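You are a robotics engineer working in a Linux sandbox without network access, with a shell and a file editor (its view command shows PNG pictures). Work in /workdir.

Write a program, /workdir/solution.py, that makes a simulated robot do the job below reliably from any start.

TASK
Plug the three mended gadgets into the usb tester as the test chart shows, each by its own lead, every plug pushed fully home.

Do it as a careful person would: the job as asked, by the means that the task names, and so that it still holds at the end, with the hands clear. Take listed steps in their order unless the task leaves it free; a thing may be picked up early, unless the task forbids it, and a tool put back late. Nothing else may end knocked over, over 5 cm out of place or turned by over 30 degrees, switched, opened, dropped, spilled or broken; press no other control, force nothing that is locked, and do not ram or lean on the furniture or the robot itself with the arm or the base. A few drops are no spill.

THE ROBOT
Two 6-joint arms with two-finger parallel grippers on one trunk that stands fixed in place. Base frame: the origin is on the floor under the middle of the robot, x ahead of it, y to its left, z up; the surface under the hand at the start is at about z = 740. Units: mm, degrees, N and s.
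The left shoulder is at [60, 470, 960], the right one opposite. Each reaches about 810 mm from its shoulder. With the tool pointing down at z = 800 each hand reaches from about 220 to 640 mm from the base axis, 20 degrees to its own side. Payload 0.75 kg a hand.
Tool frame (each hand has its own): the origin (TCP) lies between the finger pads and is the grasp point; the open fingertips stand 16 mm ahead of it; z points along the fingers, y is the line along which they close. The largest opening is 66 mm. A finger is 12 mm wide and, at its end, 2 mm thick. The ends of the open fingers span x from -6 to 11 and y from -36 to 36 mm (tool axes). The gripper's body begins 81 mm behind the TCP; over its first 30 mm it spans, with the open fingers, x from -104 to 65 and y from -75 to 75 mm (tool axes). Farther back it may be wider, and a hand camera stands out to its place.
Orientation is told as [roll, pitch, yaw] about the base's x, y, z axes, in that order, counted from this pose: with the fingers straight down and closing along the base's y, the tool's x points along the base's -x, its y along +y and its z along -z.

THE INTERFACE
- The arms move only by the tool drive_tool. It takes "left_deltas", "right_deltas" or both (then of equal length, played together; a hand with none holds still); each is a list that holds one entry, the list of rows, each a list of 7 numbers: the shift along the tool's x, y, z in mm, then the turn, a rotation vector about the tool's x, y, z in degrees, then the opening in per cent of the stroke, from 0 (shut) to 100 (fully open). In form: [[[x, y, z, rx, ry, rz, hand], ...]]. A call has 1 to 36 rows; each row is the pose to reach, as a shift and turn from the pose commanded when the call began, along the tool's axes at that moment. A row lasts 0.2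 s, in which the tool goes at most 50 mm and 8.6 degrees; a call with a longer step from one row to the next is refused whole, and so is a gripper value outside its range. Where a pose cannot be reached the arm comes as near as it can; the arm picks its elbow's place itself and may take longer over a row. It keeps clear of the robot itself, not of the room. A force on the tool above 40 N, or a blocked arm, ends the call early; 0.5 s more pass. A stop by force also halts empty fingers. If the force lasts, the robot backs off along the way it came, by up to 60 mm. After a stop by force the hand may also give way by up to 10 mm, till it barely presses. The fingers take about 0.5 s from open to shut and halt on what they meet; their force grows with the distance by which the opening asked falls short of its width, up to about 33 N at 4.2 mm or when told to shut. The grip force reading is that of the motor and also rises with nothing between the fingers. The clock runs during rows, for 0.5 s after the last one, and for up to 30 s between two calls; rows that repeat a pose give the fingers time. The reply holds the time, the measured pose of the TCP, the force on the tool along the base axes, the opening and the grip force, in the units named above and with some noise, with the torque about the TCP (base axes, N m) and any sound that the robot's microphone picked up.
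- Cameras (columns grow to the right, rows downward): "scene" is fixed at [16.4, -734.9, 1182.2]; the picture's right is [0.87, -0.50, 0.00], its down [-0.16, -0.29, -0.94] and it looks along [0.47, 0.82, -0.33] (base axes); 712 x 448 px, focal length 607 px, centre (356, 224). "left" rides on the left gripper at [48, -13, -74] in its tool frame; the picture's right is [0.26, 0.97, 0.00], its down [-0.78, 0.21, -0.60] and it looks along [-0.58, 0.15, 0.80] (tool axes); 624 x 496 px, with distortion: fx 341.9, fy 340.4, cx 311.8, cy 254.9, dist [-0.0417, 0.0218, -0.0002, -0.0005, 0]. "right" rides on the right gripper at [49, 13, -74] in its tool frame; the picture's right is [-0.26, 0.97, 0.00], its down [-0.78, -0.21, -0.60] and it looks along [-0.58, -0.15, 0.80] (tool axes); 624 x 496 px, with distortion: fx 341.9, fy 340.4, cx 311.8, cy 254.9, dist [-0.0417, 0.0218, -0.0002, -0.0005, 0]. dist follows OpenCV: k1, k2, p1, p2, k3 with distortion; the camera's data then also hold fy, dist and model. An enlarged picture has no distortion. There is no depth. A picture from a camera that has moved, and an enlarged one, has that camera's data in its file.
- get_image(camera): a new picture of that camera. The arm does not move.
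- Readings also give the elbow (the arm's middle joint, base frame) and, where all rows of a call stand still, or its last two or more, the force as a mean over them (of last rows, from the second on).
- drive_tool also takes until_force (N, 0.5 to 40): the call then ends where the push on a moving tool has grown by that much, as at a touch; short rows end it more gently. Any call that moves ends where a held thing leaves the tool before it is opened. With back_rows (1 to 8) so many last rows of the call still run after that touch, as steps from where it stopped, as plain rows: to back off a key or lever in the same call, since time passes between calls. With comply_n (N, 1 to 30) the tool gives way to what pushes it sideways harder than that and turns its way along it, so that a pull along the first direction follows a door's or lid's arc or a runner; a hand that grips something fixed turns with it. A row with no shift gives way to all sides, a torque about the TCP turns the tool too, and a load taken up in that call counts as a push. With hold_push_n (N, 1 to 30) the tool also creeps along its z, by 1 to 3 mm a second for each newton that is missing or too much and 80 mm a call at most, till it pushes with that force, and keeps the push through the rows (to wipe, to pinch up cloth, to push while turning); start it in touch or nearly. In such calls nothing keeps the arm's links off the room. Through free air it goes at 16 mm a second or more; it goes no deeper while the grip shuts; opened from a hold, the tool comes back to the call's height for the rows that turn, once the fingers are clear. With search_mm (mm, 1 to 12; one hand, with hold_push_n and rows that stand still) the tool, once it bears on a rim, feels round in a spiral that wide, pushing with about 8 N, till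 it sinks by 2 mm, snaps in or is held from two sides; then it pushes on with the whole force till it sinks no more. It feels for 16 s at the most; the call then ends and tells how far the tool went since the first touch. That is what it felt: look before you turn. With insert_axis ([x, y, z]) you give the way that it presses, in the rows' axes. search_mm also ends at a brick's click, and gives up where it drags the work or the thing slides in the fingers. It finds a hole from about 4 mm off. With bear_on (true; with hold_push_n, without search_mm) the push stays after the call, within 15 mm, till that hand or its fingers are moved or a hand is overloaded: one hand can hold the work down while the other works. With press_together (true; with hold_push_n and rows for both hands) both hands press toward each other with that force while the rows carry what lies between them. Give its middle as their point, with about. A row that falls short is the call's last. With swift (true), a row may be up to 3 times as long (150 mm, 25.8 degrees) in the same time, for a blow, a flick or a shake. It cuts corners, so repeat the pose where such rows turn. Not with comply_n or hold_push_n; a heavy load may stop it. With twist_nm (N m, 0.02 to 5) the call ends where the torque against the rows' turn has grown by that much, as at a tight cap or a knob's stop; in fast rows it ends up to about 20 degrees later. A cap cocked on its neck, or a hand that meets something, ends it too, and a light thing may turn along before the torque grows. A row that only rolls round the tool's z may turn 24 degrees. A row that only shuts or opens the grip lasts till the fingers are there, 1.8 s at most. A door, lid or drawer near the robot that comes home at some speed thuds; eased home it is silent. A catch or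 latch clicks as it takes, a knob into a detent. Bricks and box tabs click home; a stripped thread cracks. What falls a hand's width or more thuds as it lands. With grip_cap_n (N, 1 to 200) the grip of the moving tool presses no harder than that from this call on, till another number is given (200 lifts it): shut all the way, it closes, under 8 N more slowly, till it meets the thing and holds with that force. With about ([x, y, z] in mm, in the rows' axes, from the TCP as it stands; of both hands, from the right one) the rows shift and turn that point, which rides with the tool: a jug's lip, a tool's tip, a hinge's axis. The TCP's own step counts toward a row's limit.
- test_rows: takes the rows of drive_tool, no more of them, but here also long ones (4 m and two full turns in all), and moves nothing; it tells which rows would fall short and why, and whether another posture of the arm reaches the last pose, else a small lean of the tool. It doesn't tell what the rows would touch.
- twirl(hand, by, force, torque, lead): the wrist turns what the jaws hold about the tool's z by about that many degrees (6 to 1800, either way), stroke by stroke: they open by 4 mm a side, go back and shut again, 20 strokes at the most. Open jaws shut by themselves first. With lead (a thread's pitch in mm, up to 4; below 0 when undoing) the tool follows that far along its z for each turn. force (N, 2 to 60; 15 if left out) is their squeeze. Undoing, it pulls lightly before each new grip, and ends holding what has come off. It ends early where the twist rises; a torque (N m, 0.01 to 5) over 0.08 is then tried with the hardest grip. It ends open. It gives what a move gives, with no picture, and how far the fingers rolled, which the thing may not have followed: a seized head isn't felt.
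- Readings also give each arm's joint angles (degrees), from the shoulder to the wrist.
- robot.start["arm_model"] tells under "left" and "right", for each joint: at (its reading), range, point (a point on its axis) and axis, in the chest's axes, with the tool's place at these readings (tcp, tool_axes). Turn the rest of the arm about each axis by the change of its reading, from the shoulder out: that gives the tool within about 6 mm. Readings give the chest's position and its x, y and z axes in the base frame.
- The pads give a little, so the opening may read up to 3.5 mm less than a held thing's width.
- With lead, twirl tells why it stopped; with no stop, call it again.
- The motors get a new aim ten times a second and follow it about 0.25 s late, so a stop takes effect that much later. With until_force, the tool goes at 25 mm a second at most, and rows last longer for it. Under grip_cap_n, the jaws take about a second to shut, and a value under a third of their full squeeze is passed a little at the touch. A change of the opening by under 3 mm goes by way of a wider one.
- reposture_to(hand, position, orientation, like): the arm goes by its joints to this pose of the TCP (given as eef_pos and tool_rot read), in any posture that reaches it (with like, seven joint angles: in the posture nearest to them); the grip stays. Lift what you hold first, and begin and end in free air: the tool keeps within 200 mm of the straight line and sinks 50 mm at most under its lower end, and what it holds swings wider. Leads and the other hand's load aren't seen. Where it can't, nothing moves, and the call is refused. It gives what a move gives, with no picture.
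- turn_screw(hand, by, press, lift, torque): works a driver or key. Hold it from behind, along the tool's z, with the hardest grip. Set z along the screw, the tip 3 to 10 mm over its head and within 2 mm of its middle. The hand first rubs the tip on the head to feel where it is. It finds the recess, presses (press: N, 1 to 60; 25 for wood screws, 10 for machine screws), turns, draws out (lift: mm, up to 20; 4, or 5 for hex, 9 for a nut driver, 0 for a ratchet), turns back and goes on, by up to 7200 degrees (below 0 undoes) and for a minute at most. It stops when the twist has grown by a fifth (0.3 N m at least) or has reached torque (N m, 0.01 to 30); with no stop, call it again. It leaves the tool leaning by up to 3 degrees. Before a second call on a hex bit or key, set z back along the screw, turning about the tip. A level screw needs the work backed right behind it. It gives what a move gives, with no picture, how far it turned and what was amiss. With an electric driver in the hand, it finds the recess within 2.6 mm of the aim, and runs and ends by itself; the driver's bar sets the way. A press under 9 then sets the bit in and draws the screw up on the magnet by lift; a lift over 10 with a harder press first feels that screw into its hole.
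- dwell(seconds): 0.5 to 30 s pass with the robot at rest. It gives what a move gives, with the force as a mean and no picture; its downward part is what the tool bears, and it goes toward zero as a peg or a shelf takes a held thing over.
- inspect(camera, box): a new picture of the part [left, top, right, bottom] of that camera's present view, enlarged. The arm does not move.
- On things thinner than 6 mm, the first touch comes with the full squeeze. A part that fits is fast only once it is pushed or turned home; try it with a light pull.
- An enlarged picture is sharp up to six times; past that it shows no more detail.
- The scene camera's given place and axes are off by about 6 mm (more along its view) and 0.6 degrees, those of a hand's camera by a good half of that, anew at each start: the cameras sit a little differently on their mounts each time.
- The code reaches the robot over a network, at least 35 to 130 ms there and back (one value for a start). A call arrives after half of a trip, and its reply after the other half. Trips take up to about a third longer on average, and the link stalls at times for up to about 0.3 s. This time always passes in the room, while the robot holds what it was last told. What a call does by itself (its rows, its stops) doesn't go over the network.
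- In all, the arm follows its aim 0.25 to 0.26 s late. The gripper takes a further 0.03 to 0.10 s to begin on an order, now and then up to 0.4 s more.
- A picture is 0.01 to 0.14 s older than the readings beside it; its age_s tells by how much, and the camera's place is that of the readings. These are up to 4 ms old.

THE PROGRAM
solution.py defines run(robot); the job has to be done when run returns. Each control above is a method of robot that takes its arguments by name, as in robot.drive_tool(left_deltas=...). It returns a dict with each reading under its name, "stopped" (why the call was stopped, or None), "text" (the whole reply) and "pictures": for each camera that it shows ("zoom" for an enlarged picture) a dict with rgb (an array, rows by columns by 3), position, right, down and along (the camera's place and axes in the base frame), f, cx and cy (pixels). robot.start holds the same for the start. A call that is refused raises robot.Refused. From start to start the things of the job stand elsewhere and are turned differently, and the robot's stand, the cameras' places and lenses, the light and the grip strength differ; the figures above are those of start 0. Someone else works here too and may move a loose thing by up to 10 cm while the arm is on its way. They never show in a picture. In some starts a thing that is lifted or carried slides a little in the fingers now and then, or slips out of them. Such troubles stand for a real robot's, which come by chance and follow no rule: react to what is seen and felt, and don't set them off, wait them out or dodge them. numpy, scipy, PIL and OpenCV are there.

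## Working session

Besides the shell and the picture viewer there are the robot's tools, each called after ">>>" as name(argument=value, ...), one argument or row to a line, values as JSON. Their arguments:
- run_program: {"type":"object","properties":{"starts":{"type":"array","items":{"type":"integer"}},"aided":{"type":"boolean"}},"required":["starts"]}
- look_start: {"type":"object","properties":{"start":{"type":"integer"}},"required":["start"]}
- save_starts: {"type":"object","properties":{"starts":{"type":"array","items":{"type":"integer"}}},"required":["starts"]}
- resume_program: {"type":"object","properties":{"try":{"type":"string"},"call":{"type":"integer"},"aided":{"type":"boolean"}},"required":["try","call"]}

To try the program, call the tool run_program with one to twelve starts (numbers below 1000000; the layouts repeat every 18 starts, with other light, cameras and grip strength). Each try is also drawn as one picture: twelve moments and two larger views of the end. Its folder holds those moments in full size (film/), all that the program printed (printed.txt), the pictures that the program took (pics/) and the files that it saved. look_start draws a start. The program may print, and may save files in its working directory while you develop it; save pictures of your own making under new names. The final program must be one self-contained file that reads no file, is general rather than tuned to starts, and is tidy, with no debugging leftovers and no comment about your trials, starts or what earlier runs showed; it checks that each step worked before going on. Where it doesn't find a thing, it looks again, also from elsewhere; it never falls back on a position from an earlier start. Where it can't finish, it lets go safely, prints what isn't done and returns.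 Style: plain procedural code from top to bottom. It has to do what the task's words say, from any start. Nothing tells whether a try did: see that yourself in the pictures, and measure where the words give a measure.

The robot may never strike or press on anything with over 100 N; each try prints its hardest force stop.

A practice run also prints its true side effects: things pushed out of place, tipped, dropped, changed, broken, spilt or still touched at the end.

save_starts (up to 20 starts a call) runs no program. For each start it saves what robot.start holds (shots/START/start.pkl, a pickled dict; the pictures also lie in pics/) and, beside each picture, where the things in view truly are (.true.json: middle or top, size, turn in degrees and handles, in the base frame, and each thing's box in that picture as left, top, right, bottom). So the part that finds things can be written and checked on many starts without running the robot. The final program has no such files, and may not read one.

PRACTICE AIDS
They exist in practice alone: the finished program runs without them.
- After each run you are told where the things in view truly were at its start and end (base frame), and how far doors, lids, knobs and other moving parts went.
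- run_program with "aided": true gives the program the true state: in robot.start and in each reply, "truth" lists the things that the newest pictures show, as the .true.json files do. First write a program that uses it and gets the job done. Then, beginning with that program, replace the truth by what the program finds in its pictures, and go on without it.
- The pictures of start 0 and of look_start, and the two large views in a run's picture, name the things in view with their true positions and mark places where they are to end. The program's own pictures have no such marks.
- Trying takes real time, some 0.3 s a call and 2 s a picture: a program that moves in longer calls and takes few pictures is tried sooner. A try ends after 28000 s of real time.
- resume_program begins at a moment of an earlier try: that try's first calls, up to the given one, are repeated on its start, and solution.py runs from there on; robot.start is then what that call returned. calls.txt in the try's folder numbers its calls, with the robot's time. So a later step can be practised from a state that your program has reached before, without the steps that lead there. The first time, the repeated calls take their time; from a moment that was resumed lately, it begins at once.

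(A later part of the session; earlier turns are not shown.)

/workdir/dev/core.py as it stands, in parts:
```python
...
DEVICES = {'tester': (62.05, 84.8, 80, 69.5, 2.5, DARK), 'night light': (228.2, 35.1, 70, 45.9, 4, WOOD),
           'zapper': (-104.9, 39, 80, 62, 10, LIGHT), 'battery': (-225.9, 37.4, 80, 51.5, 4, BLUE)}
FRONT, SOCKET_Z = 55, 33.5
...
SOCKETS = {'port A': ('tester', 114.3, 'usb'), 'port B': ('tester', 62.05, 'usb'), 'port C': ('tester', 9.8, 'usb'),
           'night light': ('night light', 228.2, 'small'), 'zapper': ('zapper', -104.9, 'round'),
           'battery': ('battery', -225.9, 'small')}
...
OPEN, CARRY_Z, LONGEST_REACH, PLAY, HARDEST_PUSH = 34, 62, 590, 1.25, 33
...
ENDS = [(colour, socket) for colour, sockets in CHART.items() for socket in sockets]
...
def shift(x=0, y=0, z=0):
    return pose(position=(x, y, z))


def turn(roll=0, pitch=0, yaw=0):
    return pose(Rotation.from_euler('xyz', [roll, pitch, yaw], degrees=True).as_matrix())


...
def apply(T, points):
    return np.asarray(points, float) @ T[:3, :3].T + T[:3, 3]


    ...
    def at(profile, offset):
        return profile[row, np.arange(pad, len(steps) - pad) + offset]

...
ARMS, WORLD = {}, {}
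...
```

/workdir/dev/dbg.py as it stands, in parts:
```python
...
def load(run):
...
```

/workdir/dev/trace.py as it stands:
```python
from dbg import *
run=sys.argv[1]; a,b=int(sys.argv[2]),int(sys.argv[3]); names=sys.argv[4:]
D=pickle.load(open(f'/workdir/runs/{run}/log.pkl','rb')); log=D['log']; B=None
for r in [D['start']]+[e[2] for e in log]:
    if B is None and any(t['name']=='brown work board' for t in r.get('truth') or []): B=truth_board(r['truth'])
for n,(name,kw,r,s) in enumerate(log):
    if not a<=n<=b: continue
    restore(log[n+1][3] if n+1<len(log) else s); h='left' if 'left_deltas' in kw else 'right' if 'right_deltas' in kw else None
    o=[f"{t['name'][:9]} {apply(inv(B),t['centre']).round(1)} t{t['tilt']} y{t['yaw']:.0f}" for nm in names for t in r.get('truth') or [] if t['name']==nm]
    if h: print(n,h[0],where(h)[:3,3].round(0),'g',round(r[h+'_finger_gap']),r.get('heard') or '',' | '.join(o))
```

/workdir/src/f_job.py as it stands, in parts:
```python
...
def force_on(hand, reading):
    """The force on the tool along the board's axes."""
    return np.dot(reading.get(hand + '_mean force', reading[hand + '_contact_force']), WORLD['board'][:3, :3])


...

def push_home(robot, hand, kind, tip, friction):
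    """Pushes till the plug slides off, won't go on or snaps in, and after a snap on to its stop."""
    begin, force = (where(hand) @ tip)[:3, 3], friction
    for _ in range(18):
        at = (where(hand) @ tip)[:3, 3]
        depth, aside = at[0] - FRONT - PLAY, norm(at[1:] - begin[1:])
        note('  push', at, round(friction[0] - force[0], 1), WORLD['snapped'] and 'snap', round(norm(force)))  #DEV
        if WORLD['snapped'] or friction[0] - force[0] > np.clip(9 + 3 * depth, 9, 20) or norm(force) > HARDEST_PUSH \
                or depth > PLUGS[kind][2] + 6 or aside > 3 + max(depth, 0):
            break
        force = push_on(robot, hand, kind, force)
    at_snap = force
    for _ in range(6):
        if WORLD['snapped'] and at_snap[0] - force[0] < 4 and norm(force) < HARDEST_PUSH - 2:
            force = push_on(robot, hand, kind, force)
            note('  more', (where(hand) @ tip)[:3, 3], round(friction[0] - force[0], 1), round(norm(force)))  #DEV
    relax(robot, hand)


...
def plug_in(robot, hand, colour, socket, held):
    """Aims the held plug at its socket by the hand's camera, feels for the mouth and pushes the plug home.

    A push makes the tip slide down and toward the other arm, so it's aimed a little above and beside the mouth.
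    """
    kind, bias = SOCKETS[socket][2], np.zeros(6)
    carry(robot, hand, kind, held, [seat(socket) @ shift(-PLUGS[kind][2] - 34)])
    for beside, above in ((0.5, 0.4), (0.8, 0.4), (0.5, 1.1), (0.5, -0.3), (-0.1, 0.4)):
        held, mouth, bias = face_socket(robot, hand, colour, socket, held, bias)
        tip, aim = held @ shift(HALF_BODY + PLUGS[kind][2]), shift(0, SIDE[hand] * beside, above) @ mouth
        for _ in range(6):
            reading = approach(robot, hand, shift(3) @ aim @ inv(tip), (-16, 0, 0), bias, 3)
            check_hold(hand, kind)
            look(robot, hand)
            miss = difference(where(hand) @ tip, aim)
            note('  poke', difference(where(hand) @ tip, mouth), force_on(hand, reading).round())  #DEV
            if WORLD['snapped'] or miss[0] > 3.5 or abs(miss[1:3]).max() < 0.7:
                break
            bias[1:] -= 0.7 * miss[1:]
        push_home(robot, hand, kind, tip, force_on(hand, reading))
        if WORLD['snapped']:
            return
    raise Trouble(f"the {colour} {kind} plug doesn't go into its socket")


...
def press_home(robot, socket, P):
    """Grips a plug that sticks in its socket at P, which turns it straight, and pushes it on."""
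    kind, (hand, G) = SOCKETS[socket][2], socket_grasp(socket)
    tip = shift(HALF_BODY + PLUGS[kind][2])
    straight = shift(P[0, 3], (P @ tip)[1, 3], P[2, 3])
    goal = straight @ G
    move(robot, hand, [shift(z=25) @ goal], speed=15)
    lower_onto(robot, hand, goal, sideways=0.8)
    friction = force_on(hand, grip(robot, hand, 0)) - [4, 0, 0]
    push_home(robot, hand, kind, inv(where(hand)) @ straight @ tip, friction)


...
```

```bash
cd /workdir; python3 - <<'E'
p='src/f_job.py'; s=open(p).read()
def rep(a,b):
    global s
    assert s.count(a)==1,(a,s.count(a)); s=s.replace(a,b)
rep('''def push_home(robot, hand, kind, tip, friction):
    """Pushes till the plug slides off, won't go on or snaps in, and after a snap on to its stop."""''','''def push_home(robot, hand, kind, tip, friction, leeway):
    """Pushes till the plug strays aside by leeway, won't go on or snaps in, and after a snap on to its stop."""''')
rep('''        depth, aside = at[0] - FRONT - PLAY, norm(at[1:] - begin[1:])
''','''        depth, aside = at[0] - FRONT - PLAY, norm(at[1:] - begin[1:])
''')
rep('''aside > 3 + max(depth, 0):''','''aside > leeway + max(0, min(depth, at[0] - begin[0])):''')
rep('''force_on(hand, reading))
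        if WORLD['snapped']:''','''force_on(hand, reading), leeway=3)
        if WORLD['snapped']:''')
rep('''@ straight @ tip, friction)''','''@ straight @ tip, friction, leeway=1)''')
open(p,'w').write(s)
E
./build.sh dev/hook.py dev/faults5.py; cat > dev/final.py <<'E'
from dbg import *
# how each plug sits in its device at the end of an aided try: depth short of home, sideways, height, yaw, tilt
DEV={'tester':'usb tester','night light':'wooden night light','zapper':'pocket bug zapper','battery':'blue battery pack'}
for d in sorted(glob.glob(f'/workdir/runs/{sys.argv[1]}*')):
    D=pickle.load(open(d+'/log.pkl','rb')); T={}
    for r in [D['start']]+[e[2] for e in D['log']]:
        for t in r.get('truth') or []: T[t['name']]=t
    o=[]
    for c,s in ENDS:
        dev,y,k=SOCKETS[s]; t=T[DEV[dev]]; p=T[f'{c} {k} plug']; F=shift(*t['centre'][:2],752)@turn(yaw=t['yaw']+90)
        q=apply(inv(F),p['centre'])-[-DEVICES[dev][2]/2-14,y-DEVICES[dev][0],33.5]
        o.append(f"{s[-5:]} {q[0]:.0f},{q[1]:.0f},{q[2]:.0f} y{p['yaw']-t['yaw']:.0f} t{p['tilt']-90}"+(f" DEV t{t['tilt']}" if t['tilt']>1 else ''))
    print(d.split('/')[-1],' | '.join(o))
E
cd dev; python3 final.py 034; python3 final.py 025
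```

```text
034_start161 apper -1,-0,-0 y0 t1 | ort B -1,-0,-0 y-1 t2 | ttery -2,1,0 y-3 t1 | ort C 0,1,0 y0 t0 | light -2,1,0 y0 t1 | ort A -0,-0,0 y0 t0
034_start162 apper -0,-0,0 y0 t1 | ort B -6,0,-2 y0 t8 | ttery -2,1,0 y0 t1 | ort C -1,1,0 y0 t0 | light -2,1,0 y-1 t1 | ort A -0,-0,0 y0 t0
034_start163 apper -2,0,-0 y1 t1 | ort B -1,1,-0 y-1 t1 | ttery -2,0,0 y0 t0 | ort C -1,0,0 y0 t0 | light -2,-1,0 y0 t1 | ort A 0,-0,0 y0 t0
034_start164 apper 0,-1,0 y0 t0 | ort B -1,-0,-0 y-1 t2 | ttery -2,0,0 y0 t1 | ort C -1,0,0 y0 t1 | light -1,0,0 y0 t1 | ort A -0,-0,0 y0 t1
025_start130 apper -1,0,0 y-1 t1 | ort B -2,0,0 y1 t1 | ttery -2,0,-0 y0 t2 | ort C -2,0,0 y0 t1 | light -2,1,-0 y-3 t1 | ort A -2,-0,0 y1 t0
025_start135 apper -1,0,0 y1 t1 | ort B -1,0,0 y0 t1 | ttery -3,0,-0 y1 t2 | ort C -1,0,0 y0 t1 | light -3,0,-0 y-2 t2 | ort A -2,-1,0 y0 t0
025_start136 apper -1,0,0 y-1 t1 | ort B -1,0,0 y-1 t1 | ttery -2,-1,-0 y0 t2 | ort C -2,-1,0 y1 t1 | light -2,1,-0 y-2 t1 | ort A -2,-1,-0 y0 t2
025_start137 apper -1,-0,1 y0 t1 | ort B -1,-0,0 y0 t1 | ttery -3,-0,-0 y1 t1 | ort C -2,0,0 y-1 t1 | light -2,1,-0 y-3 t1 | ort A -1,-0,-0 y0 t2
025_start38 apper -1,0,0 y-1 t1 | ort B -2,0,-0 y-1 t1 | ttery -2,0,-0 y0 t2 | ort C -1,0,0 y-1 t1 | light -3,-0,-0 y1 t2 | ort A -2,-1,-0 y2 t2
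025_start40 apper -1,0,0 y1 t1 | ort B -1,0,0 y-1 t1 | ttery -3,1,-0 y-1 t1 | ort C -2,1,0 y-3 t1 | light -2,0,-0 y0 t1 | ort A -1,-0,0 y-1 t1
```

>>> run_program(
  starts=[162,165,166,167,168],
  aided=true,
)

```text
start 162: the program ran to its end; ended at 1171 s after 540 calls; force stops 0; side effects: none; picture: runs/036_start162/film.png
truly, at the start (base frame, mm): white lead middle [356.0, -33.0, 754.0]; white small plug middle [353.0, 162.0, 757.0], turned 1.0 degrees; white usb plug middle [358.0, -230.0, 757.0], turned -179.0 degrees; orange lead middle [405.0, -63.0, 754.0]; orange usb plug middle [403.0, 149.0, 757.0], turned 1.0 degrees; orange small plug middle [409.0, -273.0, 757.0], turned -179.0 degrees; black lead middle [455.0, -41.0, 754.0]; black usb plug middle [453.0, 155.0, 757.0], turned 1.0 degrees; black round plug middle [459.0, -238.0, 758.0], turned -179.0 degrees; blue battery pack middle [589.0, -276.0, 778.0], turned -89.0 degrees; folded blue shirt middle [441.0, -475.0, 771.0], turned -89.0 degrees; pocket bug zapper middle [587.0, -155.0, 804.0], turned -89.0 degrees; folded blue shirt middle [440.0, -483.0, 750.0], turned -91.0 degrees; brown work board middle [491.0, -51.0, 752.0], turned -89.0 degrees; usb tester middle [585.0, 12.0, 787.0], turned -89.0 degrees; wooden night light middle [578.0, 178.0, 806.0], turned -89.0 degrees
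truly, at the end (base frame, mm): white lead middle [430.0, 124.0, 769.0]; white small plug middle [530.0, 177.0, 786.0], turned -89.0 degrees; white usb plug middle [533.0, 62.0, 786.0], turned -89.0 degrees; orange lead middle [442.0, -154.0, 768.0]; orange usb plug middle [535.0, -41.0, 786.0], turned -89.0 degrees; orange small plug middle [537.0, -276.0, 786.0], turned -89.0 degrees; black lead middle [439.0, -74.0, 766.0]; black usb plug middle [534.0, 10.0, 785.0], turned -89.0 degrees; black round plug middle [536.0, -155.0, 786.0], turned -89.0 degrees; folded blue shirt middle [441.0, -475.0, 771.0], turned -89.0 degrees; folded blue shirt middle [440.0, -483.0, 750.0], turned -91.0 degrees; green football shirt middle [552.0, 367.0, 776.0]; white wash tub middle [550.0, 365.0, 775.0], turned -90.0 degrees; blue battery pack middle [592.0, -276.0, 778.0], turned -89.0 degrees; wooden night light middle [581.0, 178.0, 806.0], turned -89.0 degrees; pocket bug zapper middle [591.0, -154.0, 804.0], turned -89.0 degrees
orange lead to battery: fake slip
orange lead to port C: fake slip
orange lead to port C: fake slip
orange lead to port C: fake slip
orange lead to port C: another lead lies against the orange usb plug
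white lead to port A: fake slip
white lead to port A: fake slip
white lead to port A: another lead lies against the white usb plug
white lead to port A: something lies in the way of the left fingers
white lead to port A: another lead lies against the white usb plug
All six plugs are home.

start 165: the program ran to its end; ended at 1120 s after 622 calls; force stops 0; side effects: none; picture: runs/036_start165/film.png
truly, at the start (base frame, mm): white lead middle [314.0, -31.0, 754.0]; white small plug middle [317.0, 165.0, 757.0], turned -1.0 degrees; white usb plug middle [311.0, -227.0, 757.0], turned 179.0 degrees; orange lead middle [363.0, -61.0, 754.0]; orange usb plug middle [366.0, 150.0, 757.0], turned -1.0 degrees; orange small plug middle [361.0, -271.0, 757.0], turned 179.0 degrees; black lead middle [413.0, -42.0, 754.0]; black usb plug middle [417.0, 155.0, 757.0], turned -1.0 degrees; black round plug middle [411.0, -239.0, 758.0], turned 179.0 degrees; blue battery pack middle [540.0, -280.0, 778.0], turned -91.0 degrees; folded blue shirt middle [391.0, -475.0, 771.0], turned -89.0 degrees; pocket bug zapper middle [542.0, -159.0, 804.0], turned -91.0 degrees; red football shirt middle [668.0, -468.0, 776.0]; yellow wash tub middle [670.0, -465.0, 775.0], turned -90.0 degrees; brown work board middle [449.0, -52.0, 752.0], turned -91.0 degrees; wooden night light middle [542.0, 174.0, 806.0], turned -91.0 degrees
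truly, at the end (base frame, mm): white lead middle [392.0, 124.0, 769.0]; white small plug middle [494.0, 174.0, 786.0], turned -91.0 degrees; white usb plug middle [493.0, 60.0, 786.0], turned -91.0 degrees; orange lead middle [403.0, -142.0, 767.0]; orange usb plug middle [492.0, -43.0, 786.0], turned -90.0 degrees; orange small plug middle [488.0, -278.0, 786.0], turned -91.0 degrees; black lead middle [412.0, -104.0, 766.0]; black usb plug middle [493.0, 8.0, 786.0], turned -91.0 degrees; black round plug middle [491.0, -157.0, 785.0], turned -91.0 degrees; folded blue shirt middle [391.0, -475.0, 771.0], turned -89.0 degrees; folded blue shirt middle [390.0, -483.0, 750.0], turned -91.0 degrees; green football shirt middle [502.0, 367.0, 776.0]; white wash tub middle [500.0, 365.0, 775.0], turned -90.0 degrees; blue battery pack middle [543.0, -279.0, 778.0], turned -91.0 degrees; wooden night light middle [545.0, 174.0, 806.0], turned -91.0 degrees; pocket bug zapper middle [545.0, -158.0, 804.0], turned -91.0 degrees
orange lead to battery: fake slip
orange lead to battery: the orange small plug doesn't lie as it was seen
orange lead to battery: another lead lies against the orange small plug
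orange lead to battery: the orange small plug doesn't lie as it was seen
orange lead to port C: fake slip
orange lead to port C: fake slip
orange lead to port C: the right hand doesn't hold the plug
orange lead to port C: the right hand doesn't hold the plug
orange lead to port C: fake slip
white lead to port A: fake slip
white lead to port A: fake slip
All six plugs are home.

start 166: the program ran to its end; ended at 1046 s after 577 calls; force stops 0; side effects: none; picture: runs/036_start166/film.png
truly, at the start (base frame, mm): white lead middle [289.0, -133.0, 754.0]; white small plug middle [293.0, 63.0, 757.0], turned -1.0 degrees; white usb plug middle [285.0, -329.0, 757.0], turned 179.0 degrees; orange lead middle [338.0, -164.0, 754.0]; orange usb plug middle [343.0, 48.0, 757.0], turned -1.0 degrees; orange small plug middle [335.0, -374.0, 757.0], turned 179.0 degrees; black lead middle [388.0, -144.0, 754.0]; black usb plug middle [393.0, 52.0, 757.0], turned -1.0 degrees; black round plug middle [385.0, -341.0, 758.0], turned 179.0 degrees; wooden night light middle [518.0, 71.0, 806.0], turned -91.0 degrees; usb tester middle [520.0, -95.0, 787.0], turned -91.0 degrees; brown work board middle [424.0, -155.0, 752.0], turned -91.0 degrees; pocket bug zapper middle [517.0, -262.0, 804.0], turned -91.0 degrees; blue battery pack middle [514.0, -383.0, 778.0], turned -91.0 degrees; green football shirt middle [502.0, 267.0, 776.0]; white wash tub middle [500.0, 265.0, 775.0], turned -90.0 degrees
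truly, at the end (base frame, mm): white lead middle [369.0, 25.0, 767.0]; white small plug middle [471.0, 73.0, 785.0], turned -93.0 degrees; white usb plug middle [470.0, -40.0, 785.0], turned -91.0 degrees; orange lead middle [371.0, -253.0, 766.0]; orange usb plug middle [467.0, -144.0, 785.0], turned -91.0 degrees; orange small plug middle [462.0, -381.0, 786.0], turned -91.0 degrees; black lead middle [373.0, -171.0, 764.0]; black usb plug middle [469.0, -92.0, 784.0], turned -92.0 degrees; black round plug middle [466.0, -260.0, 785.0], turned -91.0 degrees; blue battery pack middle [518.0, -382.0, 778.0], turned -91.0 degrees; folded blue shirt middle [391.0, -575.0, 771.0], turned -89.0 degrees; green football shirt middle [502.0, 267.0, 776.0]; pocket bug zapper middle [520.0, -261.0, 804.0], turned -91.0 degrees; white wash tub middle [500.0, 265.0, 775.0], turned -90.0 degrees; folded blue shirt middle [390.0, -583.0, 750.0], turned -91.0 degrees; brown work board middle [427.0, -154.0, 752.0], turned -91.0 degrees
orange lead to battery: fake slip
orange lead to port C: fake slip
orange lead to port C: another lead lies against the orange usb plug
orange lead to port C: fake slip
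orange lead to port C: the orange usb plug doesn't lie as it was seen
orange lead to port C: fake slip
white lead to port A: fake slip
white lead to port A: another lead lies against the white usb plug
white lead to port A: fake slip
orange lead to port C: another lead lies against the orange usb plug
All six plugs are home.

start 167: the program ran to its end; ended at 1477 s after 705 calls; force stops 0; side effects: none; picture: runs/036_start167/film.png
truly, at the start (base frame, mm): white lead middle [348.0, -77.0, 754.0]; white small plug middle [355.0, 118.0, 757.0], turned -2.0 degrees; white usb plug middle [340.0, -273.0, 757.0], turned 178.0 degrees; orange lead middle [396.0, -109.0, 754.0]; orange usb plug middle [404.0, 102.0, 757.0], turned -2.0 degrees; orange small plug middle [389.0, -319.0, 757.0], turned 178.0 degrees; black lead middle [446.0, -91.0, 754.0]; black usb plug middle [454.0, 106.0, 757.0], turned -2.0 degrees; black round plug middle [440.0, -287.0, 758.0], turned 178.0 degrees; blue battery pack middle [568.0, -331.0, 778.0], turned -92.0 degrees; folded blue shirt middle [441.0, -525.0, 771.0], turned -89.0 degrees; pocket bug zapper middle [573.0, -211.0, 804.0], turned -92.0 degrees; folded blue shirt middle [440.0, -533.0, 750.0], turned -91.0 degrees; brown work board middle [482.0, -102.0, 752.0], turned -92.0 degrees; wooden night light middle [580.0, 122.0, 806.0], turned -92.0 degrees; usb tester middle [579.0, -44.0, 787.0], turned -92.0 degrees
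truly, at the end (base frame, mm): white lead middle [429.0, 74.0, 768.0]; white small plug middle [532.0, 124.0, 786.0], turned -93.0 degrees; white usb plug middle [529.0, 11.0, 786.0], turned -92.0 degrees; orange lead middle [431.0, -191.0, 768.0]; orange usb plug middle [525.0, -92.0, 786.0], turned -92.0 degrees; orange small plug middle [515.0, -329.0, 786.0], turned -93.0 degrees; black lead middle [430.0, -123.0, 765.0]; black usb plug middle [527.0, -40.0, 785.0], turned -92.0 degrees; black round plug middle [521.0, -207.0, 786.0], turned -92.0 degrees; folded blue shirt middle [441.0, -525.0, 771.0], turned -89.0 degrees; folded blue shirt middle [440.0, -533.0, 750.0], turned -91.0 degrees; blue battery pack middle [571.0, -331.0, 778.0], turned -92.0 degrees; green football shirt middle [552.0, 317.0, 776.0]; white wash tub middle [550.0, 315.0, 775.0], turned -90.0 degrees; pocket bug zapper middle [576.0, -210.0, 804.0], turned -92.0 degrees; brown work board middle [484.0, -102.0, 752.0], turned -92.0 degrees
orange lead to battery: fake slip
orange lead to battery: the orange small plug isn't to be seen
orange lead to battery: the orange small plug isn't to be seen
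orange lead to battery: the orange small plug doesn't lie as it was seen
orange lead to battery: another lead lies against the orange small plug
orange lead to port C: fake slip
orange lead to port C: the orange usb plug doesn't lie as it was seen
orange lead to port C: fake slip
orange lead to port C: another lead lies against the orange usb plug
orange lead to port C: fake slip
white lead to port A: fake slip
white lead to port A: the white usb plug doesn't lie as it was seen
white lead to port A: fake slip
white lead to port A: another lead lies against the white usb plug
All six plugs are home.

start 168: the program ran to its end; ended at 2535 s after 1262 calls; force stops 5, the hardest at 47 N; side effects: mini trap tipped; picture: runs/036_start168/film.png
truly, at the start (base frame, mm): white lead middle [293.0, -38.0, 754.0]; white small plug middle [289.0, 158.0, 757.0], turned 1.0 degrees; white usb plug middle [298.0, -234.0, 757.0], turned -179.0 degrees; orange lead middle [343.0, -67.0, 754.0]; orange usb plug middle [339.0, 145.0, 757.0], turned 1.0 degrees; orange small plug middle [349.0, -277.0, 757.0], turned -179.0 degrees; black lead middle [393.0, -45.0, 754.0]; black usb plug middle [389.0, 151.0, 757.0], turned 1.0 degrees; black round plug middle [398.0, -242.0, 758.0], turned -179.0 degrees; wooden night light middle [513.0, 176.0, 806.0], turned -89.0 degrees; usb tester middle [522.0, 10.0, 787.0], turned -89.0 degrees; pocket bug zapper middle [526.0, -157.0, 804.0], turned -89.0 degrees; brown work board middle [429.0, -54.0, 752.0], turned -89.0 degrees; blue battery pack middle [529.0, -278.0, 778.0], turned -89.0 degrees; green football shirt middle [502.0, 367.0, 776.0]; white wash tub middle [500.0, 365.0, 775.0], turned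 -90.0 degrees
truly, at the end (base frame, mm): white lead middle [367.0, 120.0, 768.0]; white small plug middle [467.0, 174.0, 786.0], turned -89.0 degrees; white usb plug middle [471.0, 62.0, 785.0], turned -89.0 degrees; orange lead middle [395.0, -164.0, 762.0]; orange usb plug middle [473.0, -42.0, 786.0], turned -89.0 degrees; orange small plug middle [486.0, -314.0, 759.0], turned -49.0 degrees; black lead middle [394.0, -11.0, 768.0]; black usb plug middle [472.0, 10.0, 785.0], turned 91.0 degrees; black round plug middle [368.0, -132.0, 762.0], turned -89.0 degrees; folded blue shirt middle [391.0, -475.0, 771.0], turned -89.0 degrees; pocket bug zapper middle [447.0, -261.0, 798.0], turned -4.0 degrees; folded blue shirt middle [390.0, -483.0, 750.0], turned -91.0 degrees; green football shirt middle [502.0, 367.0, 776.0]; white wash tub middle [500.0, 365.0, 775.0], turned -90.0 degrees; blue battery pack middle [534.0, -277.0, 778.0], turned -89.0 degrees; wooden night light middle [518.0, 176.0, 806.0], turned -89.0 degrees
slip
white lead to port A: fake slip
white lead to port A: fake slip
orange lead to port C: another lead lies against the orange usb plug
orange lead to port C: the right arm was stopped in row 16 (right hand): the force on the tool passed its limit at 40 N (the readings are from after the stop); the commanded pose is now the measured one
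orange lead to port C: another lead lies against the orange usb plug
orange lead to port C: the right hand doesn't hold the plug
orange lead to port C: the right arm was stopped in row 4 (right hand): the force on the tool passed its limit at 40 N (the readings are from after the stop); the commanded pose is now the measured one
black lead to port B: no hand gets the black usb plug to its socket
black lead to port B: the right arm was stopped in row 5 (right hand): the force on the tool passed its limit at 47 N (the readings are from after the stop); the commanded pose is now the measured one
black lead to port B: the right hand doesn't get over the plug
black lead to port B: something lies in the way of the right fingers
black lead to port B: the right hand doesn't get over the plug
orange lead to port C: something lies in the way of the right fingers
orange lead to port C: something lies in the way of the right fingers
orange lead to port C: something lies in the way of the right fingers
orange lead to port C: something lies in the way of the right fingers
orange lead to port C: something lies in the way of the right fingers
checking battery: the right camera doesn't make out the board
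black lead to zapper: the right arm was stopped in row 3 (right hand): the force on the tool passed its limit at 44 N (the readings are from after the stop); the commanded pose is now the measured one
black lead to zapper: the black round plug doesn't lie as it was seen
black lead to zapper: the black round plug doesn't lie as it was seen
black lead to zapper: the right arm was stopped in row 9 (right hand): the force on the tool passed its limit at 41 N (the readings are from after the stop); the commanded pose is now the measured one
black lead to zapper: the black round plug doesn't lie as it was seen
black lead to port B: the black usb plug isn't to be seen
black lead to port B: the right hand doesn't hold the plug
black lead to port B: the black usb plug doesn't lie as it was seen
checking battery: the right camera doesn't make out the board
checking battery: the right camera doesn't make out the board
Not done: black lead to zapper
```

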